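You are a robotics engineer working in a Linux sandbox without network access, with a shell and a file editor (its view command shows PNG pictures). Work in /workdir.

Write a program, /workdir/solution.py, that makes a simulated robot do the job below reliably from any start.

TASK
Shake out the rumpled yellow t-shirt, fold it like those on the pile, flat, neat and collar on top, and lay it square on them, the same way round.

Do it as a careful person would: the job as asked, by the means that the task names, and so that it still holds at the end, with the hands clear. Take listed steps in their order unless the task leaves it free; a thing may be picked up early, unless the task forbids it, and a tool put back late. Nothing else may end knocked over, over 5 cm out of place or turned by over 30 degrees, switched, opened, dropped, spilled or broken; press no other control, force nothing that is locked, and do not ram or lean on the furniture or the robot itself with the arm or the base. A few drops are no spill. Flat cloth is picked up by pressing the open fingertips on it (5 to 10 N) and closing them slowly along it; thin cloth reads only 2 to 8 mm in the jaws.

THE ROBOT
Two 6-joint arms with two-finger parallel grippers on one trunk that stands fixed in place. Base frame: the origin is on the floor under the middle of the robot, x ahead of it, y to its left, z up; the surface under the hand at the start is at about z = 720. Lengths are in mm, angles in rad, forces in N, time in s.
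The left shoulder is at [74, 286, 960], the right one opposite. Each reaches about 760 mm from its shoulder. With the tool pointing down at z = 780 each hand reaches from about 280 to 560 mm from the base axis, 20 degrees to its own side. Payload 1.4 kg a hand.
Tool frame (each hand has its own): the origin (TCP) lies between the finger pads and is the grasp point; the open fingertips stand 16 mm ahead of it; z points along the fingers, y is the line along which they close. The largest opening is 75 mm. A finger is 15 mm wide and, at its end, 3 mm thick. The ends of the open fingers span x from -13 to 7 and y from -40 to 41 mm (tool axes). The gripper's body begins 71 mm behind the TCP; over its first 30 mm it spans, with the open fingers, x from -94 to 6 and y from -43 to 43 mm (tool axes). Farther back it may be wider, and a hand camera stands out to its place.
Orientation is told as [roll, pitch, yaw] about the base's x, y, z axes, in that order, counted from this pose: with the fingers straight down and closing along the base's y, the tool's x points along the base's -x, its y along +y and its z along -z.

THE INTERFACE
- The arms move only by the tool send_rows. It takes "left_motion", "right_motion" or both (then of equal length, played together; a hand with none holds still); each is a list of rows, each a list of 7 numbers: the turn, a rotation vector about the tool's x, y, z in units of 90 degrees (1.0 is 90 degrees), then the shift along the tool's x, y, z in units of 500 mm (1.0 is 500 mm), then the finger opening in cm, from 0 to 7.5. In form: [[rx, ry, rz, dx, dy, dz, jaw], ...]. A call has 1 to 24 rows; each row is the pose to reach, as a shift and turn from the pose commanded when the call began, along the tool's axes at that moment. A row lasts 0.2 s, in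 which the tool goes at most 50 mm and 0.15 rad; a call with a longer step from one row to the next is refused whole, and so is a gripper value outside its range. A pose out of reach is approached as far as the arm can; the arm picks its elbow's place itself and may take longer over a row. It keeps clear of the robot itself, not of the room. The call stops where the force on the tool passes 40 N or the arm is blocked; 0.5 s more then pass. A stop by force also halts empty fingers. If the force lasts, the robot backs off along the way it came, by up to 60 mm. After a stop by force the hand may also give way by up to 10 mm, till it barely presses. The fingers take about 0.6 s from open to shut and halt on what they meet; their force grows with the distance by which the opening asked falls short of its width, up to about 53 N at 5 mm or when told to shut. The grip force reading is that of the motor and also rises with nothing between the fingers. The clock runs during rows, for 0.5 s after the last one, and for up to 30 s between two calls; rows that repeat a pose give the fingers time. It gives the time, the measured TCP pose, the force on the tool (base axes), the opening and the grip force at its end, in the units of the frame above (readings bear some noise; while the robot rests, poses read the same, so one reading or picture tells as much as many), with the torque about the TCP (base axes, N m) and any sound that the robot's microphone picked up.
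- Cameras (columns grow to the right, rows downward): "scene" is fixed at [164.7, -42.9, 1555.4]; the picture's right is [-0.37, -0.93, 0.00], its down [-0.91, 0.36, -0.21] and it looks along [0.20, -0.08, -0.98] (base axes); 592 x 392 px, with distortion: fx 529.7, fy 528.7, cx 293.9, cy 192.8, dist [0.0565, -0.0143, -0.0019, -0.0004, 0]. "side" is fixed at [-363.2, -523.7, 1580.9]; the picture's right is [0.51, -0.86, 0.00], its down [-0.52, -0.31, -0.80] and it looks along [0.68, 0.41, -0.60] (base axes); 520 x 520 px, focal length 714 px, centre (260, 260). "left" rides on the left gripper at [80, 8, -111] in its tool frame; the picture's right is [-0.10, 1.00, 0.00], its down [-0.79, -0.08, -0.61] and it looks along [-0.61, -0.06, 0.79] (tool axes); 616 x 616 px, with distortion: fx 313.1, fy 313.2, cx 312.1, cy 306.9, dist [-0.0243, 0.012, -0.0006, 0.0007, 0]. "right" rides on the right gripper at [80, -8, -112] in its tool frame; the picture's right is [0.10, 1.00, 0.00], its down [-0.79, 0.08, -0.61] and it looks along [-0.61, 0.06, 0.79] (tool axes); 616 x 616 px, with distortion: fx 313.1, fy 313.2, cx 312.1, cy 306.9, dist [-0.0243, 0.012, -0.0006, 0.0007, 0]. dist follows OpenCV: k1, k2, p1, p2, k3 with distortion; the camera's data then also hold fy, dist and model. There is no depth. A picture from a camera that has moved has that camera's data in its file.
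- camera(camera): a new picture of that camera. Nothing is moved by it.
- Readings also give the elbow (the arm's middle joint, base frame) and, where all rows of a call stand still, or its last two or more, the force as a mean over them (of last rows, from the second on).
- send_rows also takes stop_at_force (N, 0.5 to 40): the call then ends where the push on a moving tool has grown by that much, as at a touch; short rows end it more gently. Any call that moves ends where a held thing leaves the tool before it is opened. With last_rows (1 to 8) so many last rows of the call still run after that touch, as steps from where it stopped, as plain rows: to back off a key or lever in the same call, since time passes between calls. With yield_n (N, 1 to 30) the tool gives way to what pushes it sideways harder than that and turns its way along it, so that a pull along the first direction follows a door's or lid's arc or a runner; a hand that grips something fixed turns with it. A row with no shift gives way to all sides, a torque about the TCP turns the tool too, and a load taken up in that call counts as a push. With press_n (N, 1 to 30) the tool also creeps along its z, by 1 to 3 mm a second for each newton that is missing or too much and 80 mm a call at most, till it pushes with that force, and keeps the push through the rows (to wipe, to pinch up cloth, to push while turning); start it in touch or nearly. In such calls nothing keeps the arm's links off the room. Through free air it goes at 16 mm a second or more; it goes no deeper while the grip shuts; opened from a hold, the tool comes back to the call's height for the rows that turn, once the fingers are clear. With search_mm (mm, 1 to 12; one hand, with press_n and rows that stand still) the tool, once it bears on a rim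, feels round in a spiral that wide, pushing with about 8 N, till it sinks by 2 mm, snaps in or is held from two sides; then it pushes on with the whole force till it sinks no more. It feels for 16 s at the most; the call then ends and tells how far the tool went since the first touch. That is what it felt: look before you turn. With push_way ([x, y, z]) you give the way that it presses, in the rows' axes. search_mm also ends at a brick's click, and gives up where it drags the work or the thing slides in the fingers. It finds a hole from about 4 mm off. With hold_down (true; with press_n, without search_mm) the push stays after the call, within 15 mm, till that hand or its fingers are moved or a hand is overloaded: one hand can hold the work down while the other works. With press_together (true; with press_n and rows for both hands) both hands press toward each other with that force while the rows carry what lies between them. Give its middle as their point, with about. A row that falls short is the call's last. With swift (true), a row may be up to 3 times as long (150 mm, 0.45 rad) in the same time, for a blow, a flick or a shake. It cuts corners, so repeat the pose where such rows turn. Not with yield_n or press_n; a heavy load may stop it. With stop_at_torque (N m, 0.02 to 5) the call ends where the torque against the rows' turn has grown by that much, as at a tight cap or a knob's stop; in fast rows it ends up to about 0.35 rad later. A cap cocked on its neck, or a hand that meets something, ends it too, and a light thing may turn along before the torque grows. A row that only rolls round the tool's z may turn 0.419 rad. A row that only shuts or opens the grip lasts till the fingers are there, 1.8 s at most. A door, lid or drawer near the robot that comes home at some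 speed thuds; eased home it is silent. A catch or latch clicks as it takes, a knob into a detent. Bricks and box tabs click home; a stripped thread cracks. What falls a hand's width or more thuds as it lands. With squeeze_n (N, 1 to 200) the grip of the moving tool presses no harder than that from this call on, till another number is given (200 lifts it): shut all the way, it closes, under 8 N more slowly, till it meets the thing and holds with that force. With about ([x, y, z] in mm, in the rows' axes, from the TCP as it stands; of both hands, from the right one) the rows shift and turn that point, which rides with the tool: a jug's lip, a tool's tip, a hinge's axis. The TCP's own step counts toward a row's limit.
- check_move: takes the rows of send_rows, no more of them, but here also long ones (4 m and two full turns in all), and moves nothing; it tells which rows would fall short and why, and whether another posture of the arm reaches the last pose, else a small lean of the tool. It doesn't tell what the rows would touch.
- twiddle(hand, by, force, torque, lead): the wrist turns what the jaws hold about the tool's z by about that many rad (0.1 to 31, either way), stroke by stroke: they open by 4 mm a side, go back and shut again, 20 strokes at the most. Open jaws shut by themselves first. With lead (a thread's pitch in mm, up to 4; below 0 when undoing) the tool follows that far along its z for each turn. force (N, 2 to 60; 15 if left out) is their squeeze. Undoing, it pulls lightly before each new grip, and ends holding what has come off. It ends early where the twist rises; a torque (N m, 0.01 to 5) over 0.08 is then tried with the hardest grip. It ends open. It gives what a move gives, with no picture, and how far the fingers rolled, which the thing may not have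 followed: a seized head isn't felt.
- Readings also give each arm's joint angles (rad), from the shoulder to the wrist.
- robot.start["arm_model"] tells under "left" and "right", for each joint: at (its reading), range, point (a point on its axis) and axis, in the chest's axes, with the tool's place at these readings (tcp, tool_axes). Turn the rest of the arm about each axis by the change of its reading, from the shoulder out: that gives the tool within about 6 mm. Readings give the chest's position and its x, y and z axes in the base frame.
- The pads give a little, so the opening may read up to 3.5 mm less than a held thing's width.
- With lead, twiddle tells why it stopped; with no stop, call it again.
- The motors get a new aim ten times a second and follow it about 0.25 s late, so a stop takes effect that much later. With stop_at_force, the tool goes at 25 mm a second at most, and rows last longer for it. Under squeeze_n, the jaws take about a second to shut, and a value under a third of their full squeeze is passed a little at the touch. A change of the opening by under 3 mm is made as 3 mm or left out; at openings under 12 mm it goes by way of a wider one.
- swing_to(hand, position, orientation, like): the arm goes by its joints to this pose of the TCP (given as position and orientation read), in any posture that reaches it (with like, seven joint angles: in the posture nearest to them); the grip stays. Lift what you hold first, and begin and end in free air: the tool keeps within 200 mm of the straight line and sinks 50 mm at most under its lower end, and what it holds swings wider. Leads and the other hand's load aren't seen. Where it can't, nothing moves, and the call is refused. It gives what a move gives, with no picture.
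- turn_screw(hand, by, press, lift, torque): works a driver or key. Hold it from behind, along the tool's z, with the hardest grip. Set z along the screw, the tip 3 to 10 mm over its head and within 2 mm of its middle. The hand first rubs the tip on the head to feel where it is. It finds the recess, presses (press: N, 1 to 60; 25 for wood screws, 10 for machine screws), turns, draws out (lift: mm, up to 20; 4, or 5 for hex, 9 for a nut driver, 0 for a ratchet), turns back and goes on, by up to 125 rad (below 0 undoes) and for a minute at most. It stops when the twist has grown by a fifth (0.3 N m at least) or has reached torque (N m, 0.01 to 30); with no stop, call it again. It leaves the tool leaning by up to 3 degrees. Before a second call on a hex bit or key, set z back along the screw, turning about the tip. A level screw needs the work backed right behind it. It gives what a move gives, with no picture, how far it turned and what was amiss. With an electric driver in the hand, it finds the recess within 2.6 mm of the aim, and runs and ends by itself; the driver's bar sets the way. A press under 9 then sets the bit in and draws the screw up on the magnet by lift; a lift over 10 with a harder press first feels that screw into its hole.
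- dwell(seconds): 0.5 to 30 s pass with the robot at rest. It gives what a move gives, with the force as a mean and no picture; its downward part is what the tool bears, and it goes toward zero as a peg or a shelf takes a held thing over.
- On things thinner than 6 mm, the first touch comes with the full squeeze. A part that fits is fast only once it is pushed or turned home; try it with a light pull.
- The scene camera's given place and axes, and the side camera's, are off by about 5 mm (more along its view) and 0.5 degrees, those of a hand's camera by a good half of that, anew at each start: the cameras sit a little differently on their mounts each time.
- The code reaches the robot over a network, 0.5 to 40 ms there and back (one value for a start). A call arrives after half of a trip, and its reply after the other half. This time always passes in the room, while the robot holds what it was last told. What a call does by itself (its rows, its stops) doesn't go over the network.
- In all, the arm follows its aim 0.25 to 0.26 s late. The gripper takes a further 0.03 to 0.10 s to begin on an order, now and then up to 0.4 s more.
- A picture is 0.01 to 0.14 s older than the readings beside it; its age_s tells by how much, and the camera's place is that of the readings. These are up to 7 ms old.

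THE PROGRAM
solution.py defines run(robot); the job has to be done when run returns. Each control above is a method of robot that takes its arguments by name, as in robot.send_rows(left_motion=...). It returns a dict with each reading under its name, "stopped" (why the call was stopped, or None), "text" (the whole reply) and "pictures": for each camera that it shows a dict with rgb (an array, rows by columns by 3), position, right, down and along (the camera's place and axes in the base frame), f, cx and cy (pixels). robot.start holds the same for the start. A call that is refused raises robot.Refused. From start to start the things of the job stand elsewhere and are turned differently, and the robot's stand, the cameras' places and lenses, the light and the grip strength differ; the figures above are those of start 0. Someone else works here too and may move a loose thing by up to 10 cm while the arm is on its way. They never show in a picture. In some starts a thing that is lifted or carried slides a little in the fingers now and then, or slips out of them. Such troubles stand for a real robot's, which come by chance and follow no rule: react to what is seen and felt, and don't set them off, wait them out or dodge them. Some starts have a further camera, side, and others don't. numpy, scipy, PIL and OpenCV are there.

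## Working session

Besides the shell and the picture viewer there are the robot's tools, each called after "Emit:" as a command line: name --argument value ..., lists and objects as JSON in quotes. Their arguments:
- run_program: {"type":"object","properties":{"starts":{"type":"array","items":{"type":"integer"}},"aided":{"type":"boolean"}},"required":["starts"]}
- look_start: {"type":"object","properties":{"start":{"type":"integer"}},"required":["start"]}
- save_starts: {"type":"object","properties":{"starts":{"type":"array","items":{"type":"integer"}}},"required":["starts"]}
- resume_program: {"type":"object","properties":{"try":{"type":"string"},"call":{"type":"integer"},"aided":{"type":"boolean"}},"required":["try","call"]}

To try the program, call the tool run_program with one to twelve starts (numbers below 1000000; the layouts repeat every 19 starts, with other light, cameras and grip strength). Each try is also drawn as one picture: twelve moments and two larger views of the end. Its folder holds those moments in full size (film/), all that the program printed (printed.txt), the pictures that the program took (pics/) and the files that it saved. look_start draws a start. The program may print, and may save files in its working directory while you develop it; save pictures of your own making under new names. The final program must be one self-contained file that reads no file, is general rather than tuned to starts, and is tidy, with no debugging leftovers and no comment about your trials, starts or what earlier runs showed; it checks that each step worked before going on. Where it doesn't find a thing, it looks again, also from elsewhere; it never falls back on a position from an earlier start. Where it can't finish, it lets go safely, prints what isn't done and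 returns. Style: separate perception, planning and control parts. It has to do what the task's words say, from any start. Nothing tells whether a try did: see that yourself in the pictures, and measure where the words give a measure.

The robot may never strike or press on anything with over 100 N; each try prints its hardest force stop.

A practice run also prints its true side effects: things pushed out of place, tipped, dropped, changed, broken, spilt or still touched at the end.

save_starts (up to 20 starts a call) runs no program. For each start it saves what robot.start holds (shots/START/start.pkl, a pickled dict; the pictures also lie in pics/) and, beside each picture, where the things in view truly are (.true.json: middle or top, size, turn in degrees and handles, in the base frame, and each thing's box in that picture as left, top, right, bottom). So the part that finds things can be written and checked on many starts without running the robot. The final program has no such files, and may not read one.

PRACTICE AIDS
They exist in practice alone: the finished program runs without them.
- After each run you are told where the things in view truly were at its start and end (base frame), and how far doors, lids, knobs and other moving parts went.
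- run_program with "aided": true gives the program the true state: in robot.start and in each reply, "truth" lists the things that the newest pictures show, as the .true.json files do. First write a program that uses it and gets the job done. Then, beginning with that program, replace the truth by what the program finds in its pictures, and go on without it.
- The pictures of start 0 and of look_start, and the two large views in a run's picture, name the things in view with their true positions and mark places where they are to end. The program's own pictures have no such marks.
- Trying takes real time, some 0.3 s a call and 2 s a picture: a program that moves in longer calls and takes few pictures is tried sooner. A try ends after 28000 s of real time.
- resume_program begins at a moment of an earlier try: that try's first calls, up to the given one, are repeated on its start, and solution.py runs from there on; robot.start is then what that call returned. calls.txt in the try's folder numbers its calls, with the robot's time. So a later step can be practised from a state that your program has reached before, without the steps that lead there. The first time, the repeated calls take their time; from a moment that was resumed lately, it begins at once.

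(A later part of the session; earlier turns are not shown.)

View /workdir/runs/034_start391/film.png

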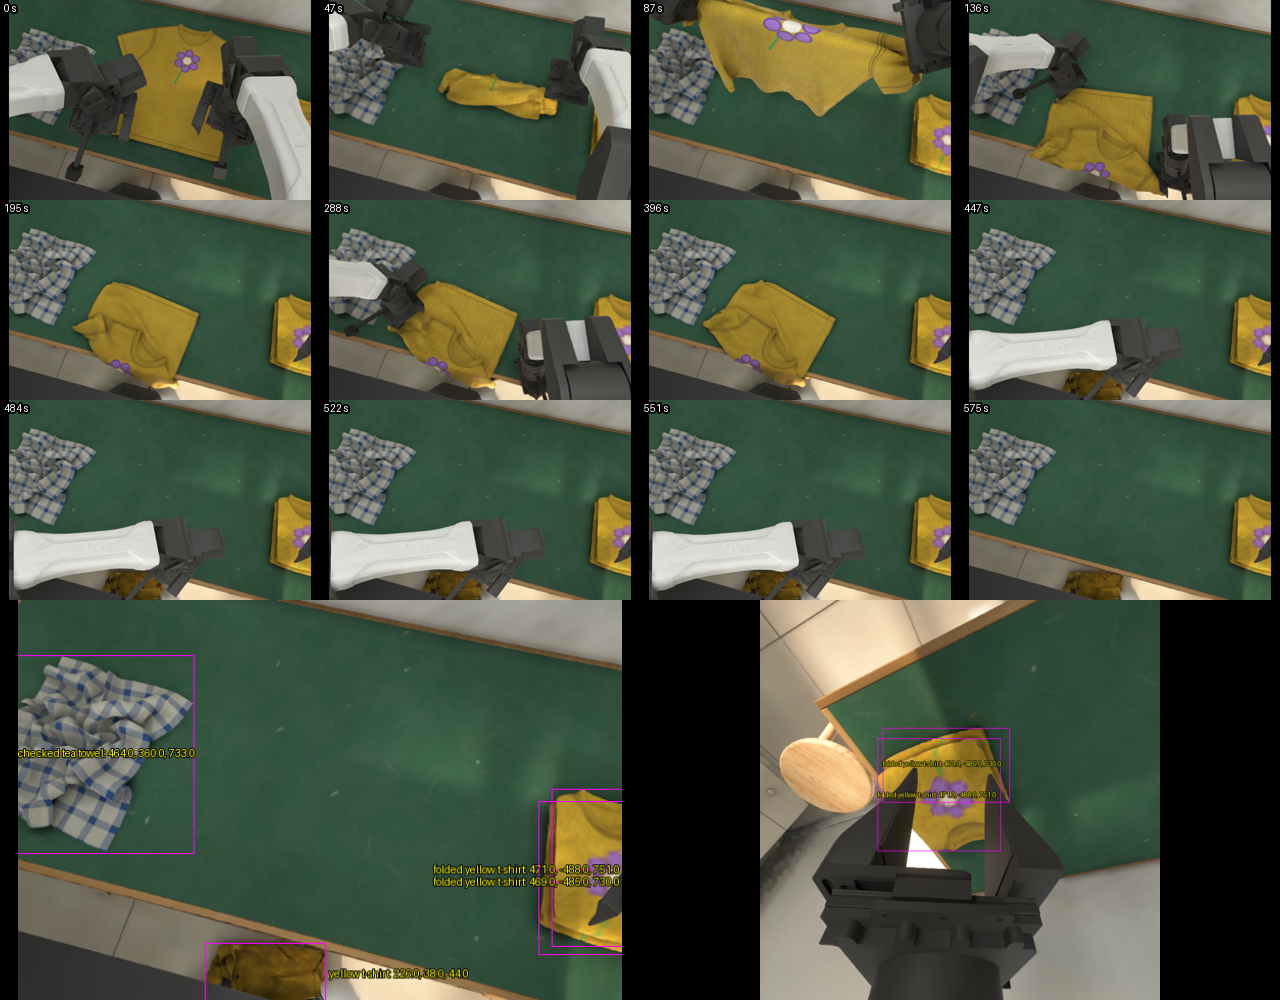

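```bash
cd /workdir/src; wc -l *.py; cat mk.sh; cat a_head.py c_reach.py d_arms.py
```

```text
   71 a_head.py
  259 b_see.py
  110 c_reach.py
  173 d_arms.py
  405 e_job.py
   50 fake.py
   21 v1.py
   92 v2.py
   24 x1.py
   51 x2.py
   19 x3.py
   15 x4.py
   27 x5.py
   30 x6.py
   87 z_dev.py
 1434 total
#!/bin/bash
cd /workdir/src; cat a_head.py b_see.py c_reach.py d_arms.py e_job.py "$@" > /workdir/solution.py; python3 -m pyflakes /workdir/solution.py 2>/dev/null | head; python3 -m py_compile /workdir/solution.py && wc -l /workdir/solution.py
"""Fold the yellow t-shirt like those on the pile and lay it square on them.

The shirt is spread front up, collar away from the robot. It is lifted by its
half line, shaken out and laid down with the hem half under. The pile is slid
within reach of both hands, and the shirt is lifted by its right fold line and
laid to and fro on the pile, which turns both sides under. If it does not lie
neatly, it is taken off and folded anew. At last the pile is slid back.

Lengths are in mm and angles in degrees unless noted. On the shirt, u runs from
the hem to the collar and v from the centre line to the left.
"""
import contextlib
import itertools

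import cv2
import numpy as np
from scipy import ndimage, optimize
from scipy.spatial.transform import Rotation

TABLE_Z = 720
HANDS = ("left", "right")
SIDE = {"left": 1, "right": -1}

# The garment's pattern in (u, v), and the pile of two folded ones.
HALF_BODY = [(0, 166.5), (257, 167), (408, 145), (440, 63), (451, 55), (437, 20)]
BODY = np.array(HALF_BODY + [(u, -v) for u, v in reversed(HALF_BODY)])
OUTLINE = np.array([(u, side * v) for side in (1, -1) for u, v in (HALF_BODY[:2] + [(247, 204), (338, 260)] + HALF_BODY[2:])[::side]])
SLEEVE_ROOM = np.array([(190, 140), (190, 300), (480, 300), (480, 120), (410, 120)], float)
FLOWER_U, FLOWER_SPREAD = 306, 21.3
MIDDLE_U, COLLAR_U = 229, 446
PILE_LENGTH, PILE_WIDTH, PILE_HEIGHT = 229, 189, 42
PACKET_HEIGHT = 54
PILE_CORNERS = np.array([(u, side * v, height) for u, v in ((-113, 80), (-106, 86), (86, 94), (103, 55))
                         for side in (1, -1) for height in (8, 36)], float)


class Failed(Exception):
    """A step did not work."""


def heading(yaw):
    return np.array([np.cos(np.radians(yaw)), np.sin(np.radians(yaw))])


def bearing(vector):
    return np.degrees(np.arctan2(vector[1], vector[0]))


def wrapped(angle):
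    return (angle + 180) % 360 - 180


class Frame:
    """A place and a direction on the table."""

    def __init__(self, x, y, yaw):
        self.origin, self.yaw = np.array([x, y], float), wrapped(yaw)
        self.axes = np.array([heading(yaw), heading(yaw + 90)])

    def at(self, u, v=0):
        return self.place((u, v))

    def place(self, uv):
        return self.origin + np.asarray(uv, float) @ self.axes

    def local(self, xy):
        return (np.asarray(xy, float) - self.origin) @ self.axes.T

    def moved(self, u, v=0, turn=0):
        return Frame(*self.at(u, v), self.yaw + turn)


# ------------------------------------------------------- planning: hand poses
# A hand's pose is told by its fingertips' place, its yaw and its lean, which is
# a vector in degrees that points the way the wrist is tipped from upright.

FINGERS_DOWN = np.diag([-1.0, 1.0, -1.0])
TIP_AHEAD = 16
HAND_HULL = np.array([[100, 0, -112], [100, 0, -150], [-94, 43, -87], [-94, -43, -87],
                      [6, 43, -87], [6, -43, -87], [-90, 0, -200], [0, 0, -200]], float)
LEAN_STEPS = np.array(sorted(np.mgrid[-90:91:2, -90:91:2].reshape(2, -1).T.tolist(), key=lambda l: np.hypot(*l)), float)


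def attitude(yaw, lean):
    lean = np.radians(lean)
    tilt = Rotation.from_rotvec(np.stack([-lean[..., 1], lean[..., 0], 0 * lean[..., 0]], -1))
    return tilt.as_matrix() @ Rotation.from_euler("z", yaw, degrees=True).as_matrix() @ FINGERS_DOWN


def yaw_and_lean(axes):
    up = -axes[:, 2]
    out = np.hypot(*up[:2])
    lean = np.degrees(np.arctan2(out, up[2])) * up[:2] / max(out, 1e-9)
    upright = (attitude(0, lean) @ FINGERS_DOWN).T @ axes @ FINGERS_DOWN
    return bearing(upright[:2, 0]), lean


def arm_margin(hand, tip, axes):
    """How far inside its reach and joint ranges the arm is, and the roll of its wrist (rad)."""
    upper_arm, forearm = 264, 252.2
    x, z = axes[..., :, 0], axes[..., :, 2]
    wrist = tip - 182.3 * z - 44 * x - [60, SIDE[hand] * 300, 960]
    radius = np.hypot(wrist[..., 0], wrist[..., 1])
    outward = wrist * [1, 1, 0] / radius[..., None]
    z_outward = (z * outward).sum(-1)
    pitch = np.arctan2(z_outward, z[..., 2]) % (2 * np.pi)
    out, up = radius - 20 - 74 * np.sin(pitch), wrist[..., 2] - 74 * np.cos(pitch)
    span = np.hypot(out, up)
    elbow = np.arccos(np.clip((span ** 2 - upper_arm ** 2 - forearm ** 2) / (2 * upper_arm * forearm), -1, 1))
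    shoulder = np.arctan2(out, up) - np.arctan2(forearm * np.sin(elbow), upper_arm + forearm * np.cos(elbow))
    bend = pitch - shoulder - elbow - 0.24
    unrolled = outward * np.cos(pitch)[..., None] - np.sin(pitch)[..., None] * [0, 0, 1]
    roll = np.arctan2((np.cross(unrolled, x) * z).sum(-1), (unrolled * x).sum(-1))
    joints = np.minimum.reduce([1.47 - np.abs(bend), 2.75 - elbow, shoulder + 1.45, 1.95 - shoulder,
                                np.hypot(z_outward, z[..., 2]) - 0.2])
    return np.minimum(506 - span, 200 * joints), roll


def pose_margin(hand, tip, axes):
    """Positive where the arm reaches the pose and the hand is clear of the table and the robot's base."""
    hull = tip + np.einsum("...ij,kj->...ki", axes, HAND_HULL)
    clear = np.minimum(hull[..., 2] - TABLE_Z - 18, np.maximum(hull[..., 0] - 167, hull[..., 2] - 885)).min(-1)
    return np.minimum(arm_margin(hand, tip, axes)[0], clear)


def feasible_lean(hand, tip, yaw, lean, level=False):
    """The lean nearest to the wished one that can be reached; with level, both fingertips stay equally high."""
    lean = np.array(lean, float)
    if pose_margin(hand, tip, attitude(yaw, lean)) >= 0:
        return lean
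    leans = lean + (np.outer(sorted(range(-90, 91), key=abs), heading(yaw)) if level else LEAN_STEPS)
    leans = leans[np.hypot(*leans.T) < 85]
    margins = pose_margin(hand, tip, attitude(yaw, leans))
    return leans[np.argmax(np.minimum(margins, 0))]


def tool_pose(hand, tip, yaw, lean):
    """The TCP and the tool's axes, with the roll kept within the wrist's range."""
    axes = attitude(yaw, lean)
    for _ in range(3):
        roll = arm_margin(hand, tip, axes)[1]
        axes = axes @ Rotation.from_euler("z", np.clip(roll, -1.97, 1.97) - roll).as_matrix()
    return tip - TIP_AHEAD * axes[:, 2], axes


def turn_between(first, second):
    return Rotation.from_matrix(second @ first.T).as_rotvec()


def plan_poses(starts, ways, step, level):
    """Tool poses that lead each hand from its (tip, yaw, lean) through its way points, in step with the other."""
    poses = {hand: [] for hand in ways}
    for goals in zip(*ways.values()):
        ends = {hand: (tip, yaw, feasible_lean(hand, tip, yaw, lean, level)) for hand, (tip, yaw, lean) in zip(ways, goals)}
        count = 1
        for hand, end in ends.items():
            shift = np.linalg.norm(tool_pose(hand, *starts[hand])[0] - tool_pose(hand, *end)[0])
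            turn = np.hypot(end[1] - starts[hand][1], np.linalg.norm(end[2] - starts[hand][2]))
            count = max(count, int(np.ceil(max(shift / step, turn / 8))))
        for hand, end in ends.items():
            for share in np.arange(1, count) / count:
                tip, yaw, lean = (a + share * (b - a) for a, b in zip(starts[hand], end))
                poses[hand].append(tool_pose(hand, tip, yaw, feasible_lean(hand, tip, yaw, lean)))
            poses[hand].append(tool_pose(hand, *end))
        starts = ends
    return poses


def subdivided(starts, poses):
    """The same poses, with more put in wherever a step is too long for one row."""
    rows = {hand: [] for hand in poses}
    for goals in zip(*poses.values()):
        steps = {hand: (p - starts[hand][0], turn_between(starts[hand][1], axes)) for hand, (p, axes) in zip(poses, goals)}
        count = max(int(max(np.linalg.norm(shift) / 49.5, np.linalg.norm(turn) / 0.148)) + 1 for shift, turn in steps.values())
        for hand, (shift, turn) in steps.items():
            p, axes = starts[hand]
            rows[hand] += [(p + share * shift, Rotation.from_rotvec(share * turn).as_matrix() @ axes)
                           for share in np.arange(1, count + 1) / count]
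        starts = dict(zip(poses, goals))
    return rows


# ------------------------------------------------------------------- control

CLOTH_WIDTH, TWO_LAYERS = 1.2, 5.7
ROWS_AHEAD_OF_FINGERS = 240
NO_ERROR = (np.zeros(3), 0, np.zeros(2))


def point(xy, height):
    return np.r_[xy, TABLE_Z + height]


class Arms:
    """Both arms: remembers what was commanded and turns planned poses into rows.

    A hand's error is how it truly stands against its readings; it is made up for until the hand lets go or parks.
    """

    def __init__(self, robot):
        self.robot, self.reply = robot, robot.start
        self.command = {hand: self.measured(hand) for hand in HANDS}
        self.jaw = {hand: min(self.width(hand), 75) * (self.width(hand) > 14) for hand in HANDS}
        self.error = {hand: NO_ERROR for hand in HANDS}
        self.holding = set()

    def measured(self, hand):
        axes = Rotation.from_euler("xyz", self.reply[hand + "_orientation"]).as_matrix() @ FINGERS_DOWN
        return np.array(self.reply[hand + "_position"], float), axes

    def width(self, hand):
        return self.reply[hand + "_grip_width"]

    def layers(self, hand):
        """How many layers of the shirt the shut fingers hold; the pads give under the grip's force."""
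        thickness = self.width(hand) + self.reply[hand + "_finger_force"] / 30
        return 0 if self.width(hand) < CLOTH_WIDTH else 1 + (thickness > TWO_LAYERS)

    def state(self, hand):
        """The (tip, yaw, lean) that the hand was sent to."""
        tcp, axes = self.command[hand]
        return [a + b for a, b in zip((tcp + TIP_AHEAD * axes[:, 2], *yaw_and_lean(axes)), self.error[hand])]

    def tip(self, hand):
        """Where the fingertips have got to."""
        tcp, axes = self.measured(hand)
        return tcp + TIP_AHEAD * axes[:, 2] + self.error[hand][0]

    def settle(self):
        """Waits for the hands, which come to rest later than the motors that give the readings."""
        self.reply = self.robot.dwell(seconds=0.8)

    def look(self, camera="scene"):
        if camera in HANDS:
            self.settle()
        return TopView(self.robot.camera(camera=camera)["pictures"][camera], ROWS_AHEAD_OF_FINGERS * (camera in HANDS))

    def rows(self, hand, poses):
        tcp, axes = self.command[hand]
        return [np.r_[Rotation.from_matrix(axes.T @ turned).as_rotvec() / (np.pi / 2),
                      axes.T @ (place - tcp) / 500, self.jaw[hand] / 10].tolist() for place, turned in poses]

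    def play(self, poses, **options):
        """Runs through the poses; fails if the arms are stopped, end far off or lose the cloth."""
        poses = subdivided(self.command, poses)
        for first in range(0, len(next(iter(poses.values()))), 24):
            part = {hand: poses[hand][first:first + 24] for hand in poses}
            self.reply = self.robot.send_rows(**{hand + "_motion": self.rows(hand, part[hand]) for hand in part}, **options)
            lagging = [hand for hand in part if np.linalg.norm(self.measured(hand)[0] - part[hand][-1][0]) > 35]
            for hand in part:
                cut_short = self.reply["stopped"] or "short" in self.reply["text"] or hand in lagging
                self.command[hand] = self.measured(hand) if cut_short else part[hand][-1]
            if any(self.width(hand) < CLOTH_WIDTH / 2 for hand in self.holding):
                raise Failed("the cloth slipped from the fingers")
            if self.reply["stopped"]:
                raise Failed(f"the arms were stopped: {self.reply['stopped']}")
            if lagging and "press_n" not in options:
                raise Failed(f"the {lagging[0]} hand did not get to its place")

    def move(self, ways, step=48, level=False):
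        """Leads each hand through its list of (tip, yaw, lean), step mm to the row."""
        def aim(hand, pose):
            return [np.subtract(a, b) for a, b in zip(pose, self.error[hand])]

        self.play(plan_poses({hand: aim(hand, self.state(hand)) for hand in ways},
                             {hand: [aim(hand, pose) for pose in way] for hand, way in ways.items()}, step, level))

    def shifted(self, hand, *shifts):
        """Way points at these shifts from where the hand is, turned as it is."""
        tip, yaw, lean = self.state(hand)
        return [(tip + shift, yaw, lean) for shift in shifts]

    def set_jaws(self, hands, opening):
        self.jaw.update({hand: opening for hand in hands})
        self.holding -= set(hands)
        self.play({hand: [self.command[hand]] for hand in hands})

    def press(self, hand, force):
        """Lowers the hand until it bears on what is under it."""
        down = (self.command[hand][1].T @ [0, 0, -1]).tolist()
        for _ in range(3):
            self.play({hand: [self.command[hand]] * 4}, press_n=force, push_way=down)
            if self.reply[hand + "_wrist_force"][2] > 0.4 * force:
                return

    def trust_height(self, hand, share=1.0):
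        """Takes over a share of the read height, so that the next move makes up for the arm's sag."""
        tcp, axes = self.command[hand]
        self.command[hand] = (tcp + [0, 0, share * (self.measured(hand)[0][2] - tcp[2])], axes)

    def rise(self, hand, height):
        """Lifts the hand after a press, and takes over the height that the press has left it at."""
        tcp, axes = self.command[hand]
        self.play({hand: [(tcp + [0, 0, height * share], axes) for share in (1 / 3, 2 / 3, 1)]})
        self.trust_height(hand)

    def hover(self, hand, xy, yaw, lean=(0, 0), opening=50, height=4):
        """Brings the open hand over a place where it is to pinch."""
        self.jaw[hand] = opening
        lean = feasible_lean(hand, point(xy, height), yaw, lean, level=True)
        self.move({hand: [(point(xy, height + 45), yaw, lean)]})

    def pinch(self, hand, xy, yaw, lean=(0, 0), opening=50, height=4, retreat=(0, 0), layers=1):
        """Presses the open fingertips on the cloth, closes them and lifts a little; each new try is further by retreat."""
        for attempt in range(3):
            place = xy + attempt * np.asarray(retreat)
            if self.jaw[hand] != opening or np.linalg.norm(self.state(hand)[0] - point(place, height + 45)) > 3:
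                self.hover(hand, place, yaw, lean, opening, height)
            self.move({hand: [(point(place, height), yaw, lean)]}, step=12, level=True)
            self.press(hand, 10)
            self.set_jaws([hand], 0)
            self.rise(hand, 24)
            if self.layers(hand) >= layers:
                self.holding.add(hand)
                return
            self.set_jaws([hand], opening)
        raise Failed(f"the {hand} hand could not pinch the cloth")

    def let_go(self, hands, way_out):
        """Opens, draws the fingers out of the cloth along way_out and parks."""
        self.set_jaws(hands, 30)
        self.error.update({hand: NO_ERROR for hand in hands})
        out = np.asarray(way_out)
        self.move({hand: self.shifted(hand, np.r_[14 * out, 10], np.r_[18 * out + [0, 8 * SIDE[hand]], 80]) + [parked(hand)]
                   for hand in hands})

    def park(self, hands=HANDS):
        """Takes the hands up and aside, out of the scene camera's view of the work."""
        self.error.update({hand: NO_ERROR for hand in hands})
        away = [hand for hand in hands if np.linalg.norm(self.state(hand)[0] - parked(hand)[0]) > 20]
        if away:
            self.move({hand: self.shifted(hand, [0, 0, max(0, 840 - self.state(hand)[0][2])]) + [parked(hand)] for hand in away})

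    def withdraw(self):
        """Lets go of whatever is held, low over the table, parts the hands and parks them as far as they can go."""
        held, self.holding = [hand for hand in HANDS if hand in self.holding], set()
        with contextlib.suppress(Failed):
            if held:
                x, _, z = np.mean([self.state(hand)[0] for hand in held], 0)
                self.move({hand: self.shifted(hand, [np.clip(x, 330, 500) - x, 0, min(0, TABLE_Z + 110 - z)]) for hand in held}, step=35)
        with contextlib.suppress(Failed):
            self.set_jaws(HANDS, 50)
        for hand in 2 * HANDS:
            with contextlib.suppress(Failed):
                if abs(self.state(hand)[0][1]) < 300:
                    self.move({hand: self.shifted(hand, [0, 60 * SIDE[hand], 40])})
        for hand in 2 * HANDS:
            with contextlib.suppress(Failed):
                self.park([hand])


def parked(hand):
    return np.array([330.0, 420 * SIDE[hand], 885]), 20 * SIDE[hand], (0, 0)
```

```bash
cd /workdir/src; cat e_job.py
```

```text
# ---------------------------------------------------------- planning: the job

SHAKE = [(45, 0), (-45, -15), (45, 0), (-45, -15), (45, 0), (0, 0)]
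HANG_HEIGHT = 430
LAY_START = {1: 235, -1: 640}
LAY_WAY = [(0.5, 205), (0.85, 60), (1, 22)]
HALF_LINE = {"left": (209, 142), "right": (216, -142)}
HALF_WAY = [(0, 225), (0.22, 160), (0.57, 80), (0.78, 35), (1, 18)]
NEAR_INSET = 48
PINCH_V = (-95, -92)
TENSION = 16
LIFT = (90, 190)
SKEW = (20, -16)
END = (-76, -50)
RISE = [(90, 226), (-5, 257)]
DESCENT = [(-25, 193), (38, 169), (122, 160)]
RETURN = [(58, 145), (9, 100), (-32, 55)]
AIM = (4, 3, -2)
CARRY_LEANS = ((-4, 4), (0, -32))
END_LEANS = ((-12, 26), (4, -16))
PILE_GAP = 165
PUSH_LEAN, PUSH_HEIGHT = 4, 9
TOLERANCES = (1.0, 1.15, 1.4, np.inf)
MOST_STEPS = 40


def pinch_pose(hand, spots):
    """The yaw and lean for a hand's pinch, and how awkward they are; the pinches are later turned to lie across the robot."""
    turn = wrapped(bearing(spots["left"] - spots["right"]) - 90) if len(spots) == 2 else 0
    tip, poses = point(spots[hand], 4), []
    for twist in (0, -30, 30, -60, 60):
        yaw = np.clip(turn / 2, -35, 35) - 30 * SIDE[hand] + twist
        lean, axes = feasible_lean(hand, tip, yaw, (0, 0), level=True), attitude(yaw, np.zeros(2))
        possible = np.hypot(*lean) < 32 and pose_margin(hand, tip, attitude(yaw, lean)) >= 0 and abs(arm_margin(hand, tip, axes)[1]) < 1.9
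        poses.append((yaw, lean, np.hypot(*lean) / 300 + abs(twist) / 500 if possible else np.inf))
        if poses[0][2] == 0:
            break
    return min(poses, key=lambda pose: pose[2])


def strain(spots):
    """How awkward pinches at these places are; infinite if they cannot be made or leave the arms no room."""
    if len(spots) == 1:
        return pinch_pose(*spots, spots)[2]
    ahead, aside = spots["left"] - spots["right"]
    if aside < -0.25 * abs(ahead) or np.hypot(ahead, aside) < 215:
        return np.inf
    poses = {hand: pinch_pose(hand, spots) for hand in HANDS}
    wrists = [spots[hand] + 230 * np.sin(np.radians(poses[hand][1])) for hand in HANDS]
    if np.linalg.norm(wrists[0] - wrists[1]) < 225:
        return np.inf
    return 0.1 * abs(ahead) / np.hypot(ahead, aside) + sum(pose[2] for pose in poses.values())


def edge_grasp(view, cloth):
    """If the shirt lies about open: two pinches on an edge, the way to lay it front up, and how long it will hang."""
    if cloth.sum() < 0.6 * raster(OUTLINE + (200, 0)).sum():
        return None
    shirt, misfit, face = fit_outline(view, cloth)
    if misfit > 0.3:
        return None
    edges = [((400, 128), (400, -128), 1, 0), ((30, 138), (30, -138), -1, 0.05), ((30, 116), (30, -116), -1, 0.2)]
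    edges += [((u, side * 138), (395, side * 128), None, 0.5 + u / 500) for side in (1, -1) for u in (30, 90)]
    grasps = []
    for *ends, wanted_way, cost in edges:
        places = [nearest_on(cloth, shirt.place(end)) for end in ends]
        cost += sum(np.linalg.norm(place - shirt.place(end)) for place, end in zip(places, ends)) / 100
        for left, right in (places, places[::-1]):
            way = -face * int(np.sign(Frame(*right, bearing(left - right) - 90).local(shirt.at(MIDDLE_U))[0]))
            spots = {"left": left, "right": right}
            if wanted_way in (None, way):
                grasps.append((cost + strain(spots), spots, way, 420 if wanted_way else 310))
    cost, *grasp = min(grasps, key=lambda grasp: grasp[0])
    return grasp if cost < 1.5 else None


def corner_grasp(cloth, held_last):
    """Pinches at pointed corners, two if there is room for both hands, and not just those that were held last."""
    def again(*spots):
        return 2 * all(any(np.linalg.norm(spot - last) < 90 for last in held_last) for spot in spots)

    corners = corners_of(cloth)
    grasps = [(1.5 + again(spot) + strain({hand: spot}) - pointed, {hand: spot}) for spot, pointed in corners for hand in HANDS]
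    grasps += [(4, {hand: nearest_on(cloth, np.array([400, 150 * SIDE[hand]]))}) for hand in HANDS]
    for (left, left_pointed), (right, right_pointed) in itertools.permutations(corners, 2):
        spots = {"left": left, "right": right}
        grasps.append((again(left, right) + strain(spots) - left_pointed - right_pointed, spots))
    return min(grasps, key=lambda grasp: grasp[0])[1]


def next_stretch(pile, goal, way):
    """The pile's frame after the next push, and how far from the middle of its side to push it."""
    ahead, aside = goal.origin - pile.origin
    stretches = np.ceil(abs(aside) / 135)
    aside /= stretches
    ahead = np.clip(ahead / max(stretches - 0.6, 1), -0.7 * abs(aside), 0.7 * abs(aside))
    turn = np.clip(wrapped(goal.yaw - pile.yaw), -0.1 * abs(aside), 0.1 * abs(aside))
    end = Frame(*(pile.origin + (ahead, aside)), pile.yaw + turn)
    du, dv = pile.moved(0, 0, turn / 2).local(end.origin)
    return end, np.clip((way * 80 ** 2 * np.radians(turn) - PILE_WIDTH / 2 * du) / abs(dv), -60, 60)


def pushing_pose(pile, way, offset, gap, height):
    """The right hand's pose beside the pile, for a push to the left (way 1) or right (way -1)."""
    return point(pile.at(offset, -way * (PILE_WIDTH / 2 + gap)), height), pile.yaw - 93 * way, -way * PUSH_LEAN * pile.axes[1]


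class Job:
    def __init__(self, robot):
        self.arms = Arms(robot)
        self.home = self.pile = None
        self.pile_corners = PILE_CORNERS
        self.held_last, self.hand_errors = [], {}
        self.on_pile = self.fetched = False
        self.folds = 0

    # Looking

    def find_pile(self):
        """Looks for the pile with the right hand's camera, from one place after another."""
        near = [] if self.pile is None else [self.pile.origin + [-40, -30]]
        for xy in near + [(330, -420), (330, -280), (420, -520), (450, -330), (330, -120)]:
            self.arms.move({"right": [(point(xy, 165), -20, (0, 0))]})
            view = self.arms.look("right")
            fits = [(*fit_pile(view, patch), flower_place(view, patch, PILE_HEIGHT)) for patch in view.large_patches()]
            piles = [pile for pile, misfit, seen, flower in fits if misfit < 0.1 and seen > 0.4 and abs(pile.yaw) < 35
                     and flower is not None and np.linalg.norm(pile.local(flower)) < 45]
            if piles:
                self.pile = min(piles, key=lambda pile: pile.origin[1])
                return
        raise Failed("the pile was not found")

    def sight_pile(self, way):
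        """Measures the pile from close by, with the hand over the side on which it pushes."""
        for _ in range(3):
            self.arms.move({"right": [pushing_pose(self.pile, way, 0, 28, 95)]})
            view = self.arms.look("right")
            pile, misfit, seen = fit_pile(view, view.patch_near(self.pile.origin), self.pile_corners, self.pile)
            if misfit > 0.35 or seen < 0.12:
                raise Failed("the pile was not seen from close by")
            off, self.pile = np.linalg.norm(pile.origin - self.pile.origin), pile
            if off < 35:
                return

    def refine_pile(self, view):
        """Blends what the scene camera shows of the pile into the place that the right hand's camera gave."""
        self.pile = Frame(*(self.pile.origin + self.arms.error["right"][0][:2]), self.pile.yaw)
        pile, _, seen = fit_pile(view, view.cloth, expected=self.pile)
        if seen > 0.7 and np.linalg.norm(pile.origin - self.pile.origin) < 40:
            self.pile = Frame(*(pile.origin + 0.3 * (self.pile.origin - pile.origin)), pile.yaw)

    def see_shirt(self):
        """The scene's view with the hands aside, and the cloth that lies beside the pile in it."""
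        self.arms.park()
        view = self.arms.look()
        return view, cloth_beside(view, self.pile)

    def see_packet(self):
        """Looks straight down on the pile with the right hand's camera."""
        self.arms.jaw["right"] = 75
        middle = self.pile.origin
        for _ in range(3):
            self.arms.move({"right": [(point(middle + (-30, -62), 392), -85, (-22, -15))]})
            view = self.arms.look("right")
            packet = Packet(view, view.patch_near(self.pile.origin), self.pile.yaw)
            off = np.clip(packet.frame.origin - middle, -50, 50)
            if abs(off[1]) < 8:
                break
            middle = middle + off
        return packet

    def approach(self, cloth, pinches):
        """Looks at each pinch (place, yaw) with its hand's camera to learn the hand's error; the first hand stays there."""
        arms = self.arms
        for hand in reversed(pinches):
            arms.park()
            arms.hover(hand, *pinches[hand], opening=75, height=95)
            self.hand_errors[hand] = hand_error(cloth, arms.look(hand), arms.tip(hand), self.pile) or NO_ERROR
        if has_moved(cloth, arms.look()):
            raise Failed("the shirt has been moved")
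        arms.error.update(self.hand_errors)

    # Spreading

    def stretch(self, x, y, half):
        """Takes the hands apart until the cloth between them is taut; returns half of their distance."""
        for half in np.arange(half, 290, 16):
            self.arms.move({hand: [(point((x, y + SIDE[hand] * half), HANG_HEIGHT), -30 * SIDE[hand], (0, 0))] for hand in HANDS})
            reached = (self.arms.tip("left")[1] - self.arms.tip("right")[1]) / 2
            if reached < half - 11:
                return reached + 2
        return half

    def hang_and_lay(self, spots, way, length=420, taut=True):
        """Lifts what is pinched at the spots, shakes it and lays its length down moving ahead (way 1) or back (way -1)."""
        arms = self.arms
        half = np.linalg.norm(np.ptp(list(spots.values()), axis=0)) / 2
        y = np.clip(self.pile.origin[1] + 400, -50, 90)
        slant, toe_in = 0.7 * (len(spots) == 1 and not self.fetched), 30 * (half > 120)

        def carry(stages, step):
            arms.move({hand: [(point((x, y + SIDE[hand] * (half + slant * max(470 - x, -40))), z), -toe_in * SIDE[hand], (0, 0)) for x, z in stages]
                       for hand in spots}, step=step)

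        arms.move({hand: arms.shifted(hand, [0, 0, 130]) for hand in spots})
        carry([(430, HANG_HEIGHT)], 45)
        self.on_pile, self.pile_corners = False, PILE_CORNERS
        if len(spots) == 2 and not taut:
            half = self.stretch(430, y, min(half, 260))
        start, end = LAY_START[way], max(412 + way * length / 2, 235)
        carry([(430 + dx, HANG_HEIGHT + dz) for dx, dz in SHAKE] + [(start, HANG_HEIGHT)], 48)
        carry([(start + share * (end - start), height) for share, height in LAY_WAY], 38)
        self.held_last = [arms.tip(hand)[:2] for hand in spots]
        arms.let_go(list(spots), (way, 0))

    def spread(self, view, cloth):
        """Opens a rumpled or wrongly turned shirt by one more step."""
        grasp = edge_grasp(view, cloth)
        spots, way, length = grasp or (corner_grasp(cloth, self.held_last), -1, 420)
        self.held_last = list(spots.values())
        pinches = {hand: (spots[hand], pinch_pose(hand, spots)[0]) for hand in sorted(spots, key=lambda hand: -spots[hand][0])}
        self.approach(cloth, pinches)
        for hand in pinches:
            self.arms.pinch(hand, *pinches[hand], opening=40, height=10)
        self.hang_and_lay(spots, way, length, taut=grasp is not None)

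    def unpack(self):
        """Takes the folded shirt off the pile by its shoulders."""
        spots = {hand: self.pile.at(72, 66 * SIDE[hand]) for hand in HANDS}
        self.arms.error.update(self.hand_errors)
        for hand in HANDS:
            self.arms.pinch(hand, spots[hand], 0, opening=34, height=PACKET_HEIGHT + 8, retreat=-20 * self.pile.axes[0])
        self.hang_and_lay(spots, 1, 330)

    # Folding

    def shake_and_halve(self, lie, cloth):
        """Lifts the shirt by its half line, shakes it out and lays it down with the hem half under."""
        arms, line = self.arms, lie.frame.moved(np.mean([u for u, _ in HALF_LINE.values()]))
        where = {hand: (lie.frame.at(*HALF_LINE[hand]), line.yaw - 90 * SIDE[hand]) for hand in HANDS}
        self.approach(cloth, where)
        for hand in HANDS:
            arms.pinch(hand, *where[hand], opening=45, retreat=-5 * SIDE[hand] * line.axes[1])
        half = np.linalg.norm(arms.state("left")[0] - arms.state("right")[0]) / 2 + 3

        def carry(stages, step):
            arms.move({hand: [(point(frame.at(0, SIDE[hand] * half), height), frame.yaw - 90 * SIDE[hand], (0, 0))
                              for frame, height in stages] for hand in HANDS}, step=step)

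        x, y = (self.home or self.pile).origin
        out, length = Frame(640, np.clip(y + 530, 60, 100), 0), np.interp(x, (400, 470), (368, 335))
        shake = [(out.moved(-110), 310), (out.moved(-130), 275)] * 3
        carry([(line, 120), (Frame(max(line.origin[0], 460), line.origin[1], 0), 275)] + shake + [(out, 270)], 45)
        carry([(out.moved(-share * length), height) for share, height in HALF_WAY], 28)
        arms.settle()
        arms.let_go(HANDS, (-1, 0))

    def take_crease(self, view, cloth, lie):
        """Pinches the right fold line, its near end with the left hand; returns the (u, v) that each hand is to hold."""
        arms, shirt = self.arms, lie.frame
        near, far = shirt.at(lie.near_edge + NEAR_INSET, PINCH_V[0]), shirt.at(np.clip(2 * lie.near_edge - 18, 388, 410), PINCH_V[1])
        self.approach(cloth, {"right": (far, shirt.yaw), "left": (near, shirt.yaw)})
        self.refine_pile(view)
        arms.pinch("right", far, shirt.yaw, opening=50, height=8, retreat=-7 * shirt.axes[0])
        arms.move({"right": [(point(arms.state("right")[0][:2], 20), shirt.yaw, (0, -40))]}, step=30)
        arms.pinch("left", near, shirt.yaw, opening=52, height=8, retreat=7 * shirt.axes[0], layers=2)
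        return np.array([shirt.local(arms.tip(hand)[:2]) - (SIDE[hand] * TENSION / 2, 0) for hand in HANDS])

    def carry_crease(self, stages, step):
        """Moves the hands through stages of (frame, (u, v) of each hand, height, lean of each hand)."""
        self.arms.move({hand: [(point(frame.place(uv[i]), height), frame.yaw, leans[i]) for frame, uv, height, leans in stages]
                        for i, hand in enumerate(HANDS)}, step=step)

    def fold_sides(self, view, cloth, lie):
        """Lifts the shirt by its right fold line and lays it to and fro on the pile, which turns both sides under."""
        held = self.take_crease(view, cloth, lie)
        goal = self.pile.moved(*AIM).moved(-(lie.near_edge + COLLAR_U) / 2)
        self.on_pile = True

        def over_pile(way, skew, leans):
            return [(goal, np.c_[held[:, 0], np.add(skew, v)], PILE_HEIGHT + height, leans) for v, height in way]

        limit = -255 - self.pile.origin[1]
        self.carry_crease([(lie.frame, held + (0, 20), height, CARRY_LEANS) for height in LIFT]
                          + over_pile(np.add(RISE, (limit, 0)), SKEW, CARRY_LEANS), 32)
        self.arms.settle()
        self.peek()
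        self.carry_crease(over_pile(DESCENT, SKEW, CARRY_LEANS), 22)
        self.peek()
        end = np.add(END, (0, -14 * (self.arms.layers("right") < 2)))
        shift = end - end.mean()
        self.carry_crease(over_pile(RETURN[:1], 0.5 * np.array(SKEW), CARRY_LEANS) + over_pile(RETURN[1:2], 0.3 * shift, CARRY_LEANS)
                          + over_pile(RETURN[2:], 0.8 * shift, END_LEANS) + over_pile([(0, 26)], end, END_LEANS), 22)
        self.arms.settle()
        for hand in ("right", "left"):
            self.arms.let_go([hand], -goal.axes[1])

    def peek(self):
        pass

    def check_packet(self):
        """Whether the shirt lies neatly enough on the pile to be left there; each new fold is judged more mildly."""
        packet = self.see_packet()
        fault = max(packet.faults, key=packet.faults.get)
        self.pile_corners, self.folds = packet.corners, self.folds + 1
        if packet.faults[fault] > 1:
            print(f"Fold {self.folds} is not quite neat: {fault}")
        return packet.faults[fault] <= TOLERANCES[self.folds - 1]

    # Sliding the pile

    def push(self, way, end, offset):
        """Pushes the pile by its lower shirt, and keeps the fingertips just over the table by their readings."""
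        arms, start = self.arms, self.pile
        arms.move({"right": [pushing_pose(start, way, offset, 28, z) for z in (70, PUSH_HEIGHT + 5)]}, step=40)
        arms.trust_height("right", 0.5)
        arms.move({"right": [pushing_pose(start, way, offset, 4, PUSH_HEIGHT)]}, step=15)
        count = int(np.linalg.norm(end.origin - start.origin) / 50) + 1
        for share in np.arange(1, count + 1) / count:
            arms.trust_height("right", 0.7)
            self.pile = Frame(*(start.origin + share * (end.origin - start.origin)), start.yaw + share * (end.yaw - start.yaw))
            arms.move({"right": [pushing_pose(self.pile, way, offset, 0, PUSH_HEIGHT)]}, step=20)
        arms.move({"right": [pushing_pose(end, way, offset, 28, z) for z in (PUSH_HEIGHT + 5, 70)]}, step=40)

    def slide_pile(self, goal):
        """Pushes the pile sideways to the goal, and measures it after each stretch."""
        way = int(np.sign(goal.origin[1] - self.pile.origin[1]))
        self.arms.jaw["right"] = 75
        for _ in range(6):
            self.sight_pile(way)
            if way * (goal.origin[1] - self.pile.origin[1]) < 18:
                return
            self.push(way, *next_stretch(self.pile, goal, way))
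        raise Failed("the pile does not slide")

    def fetch_pile(self, lie):
        """Notes the pile's place as it will be seen on the way back, and slides it up to the shirt."""
        if self.home is None:
            self.arms.jaw["right"] = 75
            self.sight_pile(-1)
            self.home = self.pile
        self.fetched = True
        self.slide_pile(Frame(np.clip(self.home.origin[0], 375, 400), lie.frame.at(325, -PILE_GAP - PILE_WIDTH / 2)[1], 0))

    def return_pile(self):
        """Slides the pile back to where it stood."""
        self.slide_pile(self.home)
        if np.linalg.norm(self.pile.origin - self.home.origin) > 40:
            raise Failed("the pile is not back in its place")
        self.fetched = False

    # The whole

    def advance(self):
        """Does the step that the shirt's lie calls for; tells whether the shirt now lies folded on the pile."""
        view, cloth = self.see_shirt()
        if cloth is None and not self.on_pile:
            raise Failed("the shirt was not found")
        lie = None if self.on_pile else read_lie(view, cloth)
        straight = lie is not None and abs(lie.frame.yaw) < 20
        if cloth is None:
            self.unpack()
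        elif straight and lie.halved:
            if lie.frame.local(self.pile.origin)[1] > -PILE_GAP - PILE_WIDTH / 2 - 45:
                self.fold_sides(view, cloth, lie)
                return self.check_packet()
            self.fetch_pile(lie)
        elif self.fetched and not self.on_pile:
            self.return_pile()
        elif straight:
            self.shake_and_halve(lie, cloth)
        else:
            self.spread(view, cloth)
        return False

    def attempt(self, step):
        """Does a step; where it fails, lets go and clears the hands away."""
        try:
            return step()
        except Failed as trouble:
            print("Trouble:", trouble)
            self.arms.withdraw()
            return False

    def do(self):
        self.arms.park()
        self.find_pile()
        if not any(self.attempt(self.advance) for _ in range(MOST_STEPS)):
            print("Not done: the shirt is not folded on the pile")
        for _ in range(3):
            if self.fetched:
                self.attempt(self.return_pile)
        if self.fetched:
            print("Not done: the pile is not back in its place")
        self.arms.park()


def run(robot):
    job = Job(robot)
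    try:
        job.do()
    except Failed as trouble:
        print("Not done:", trouble)
        job.arms.withdraw()
```

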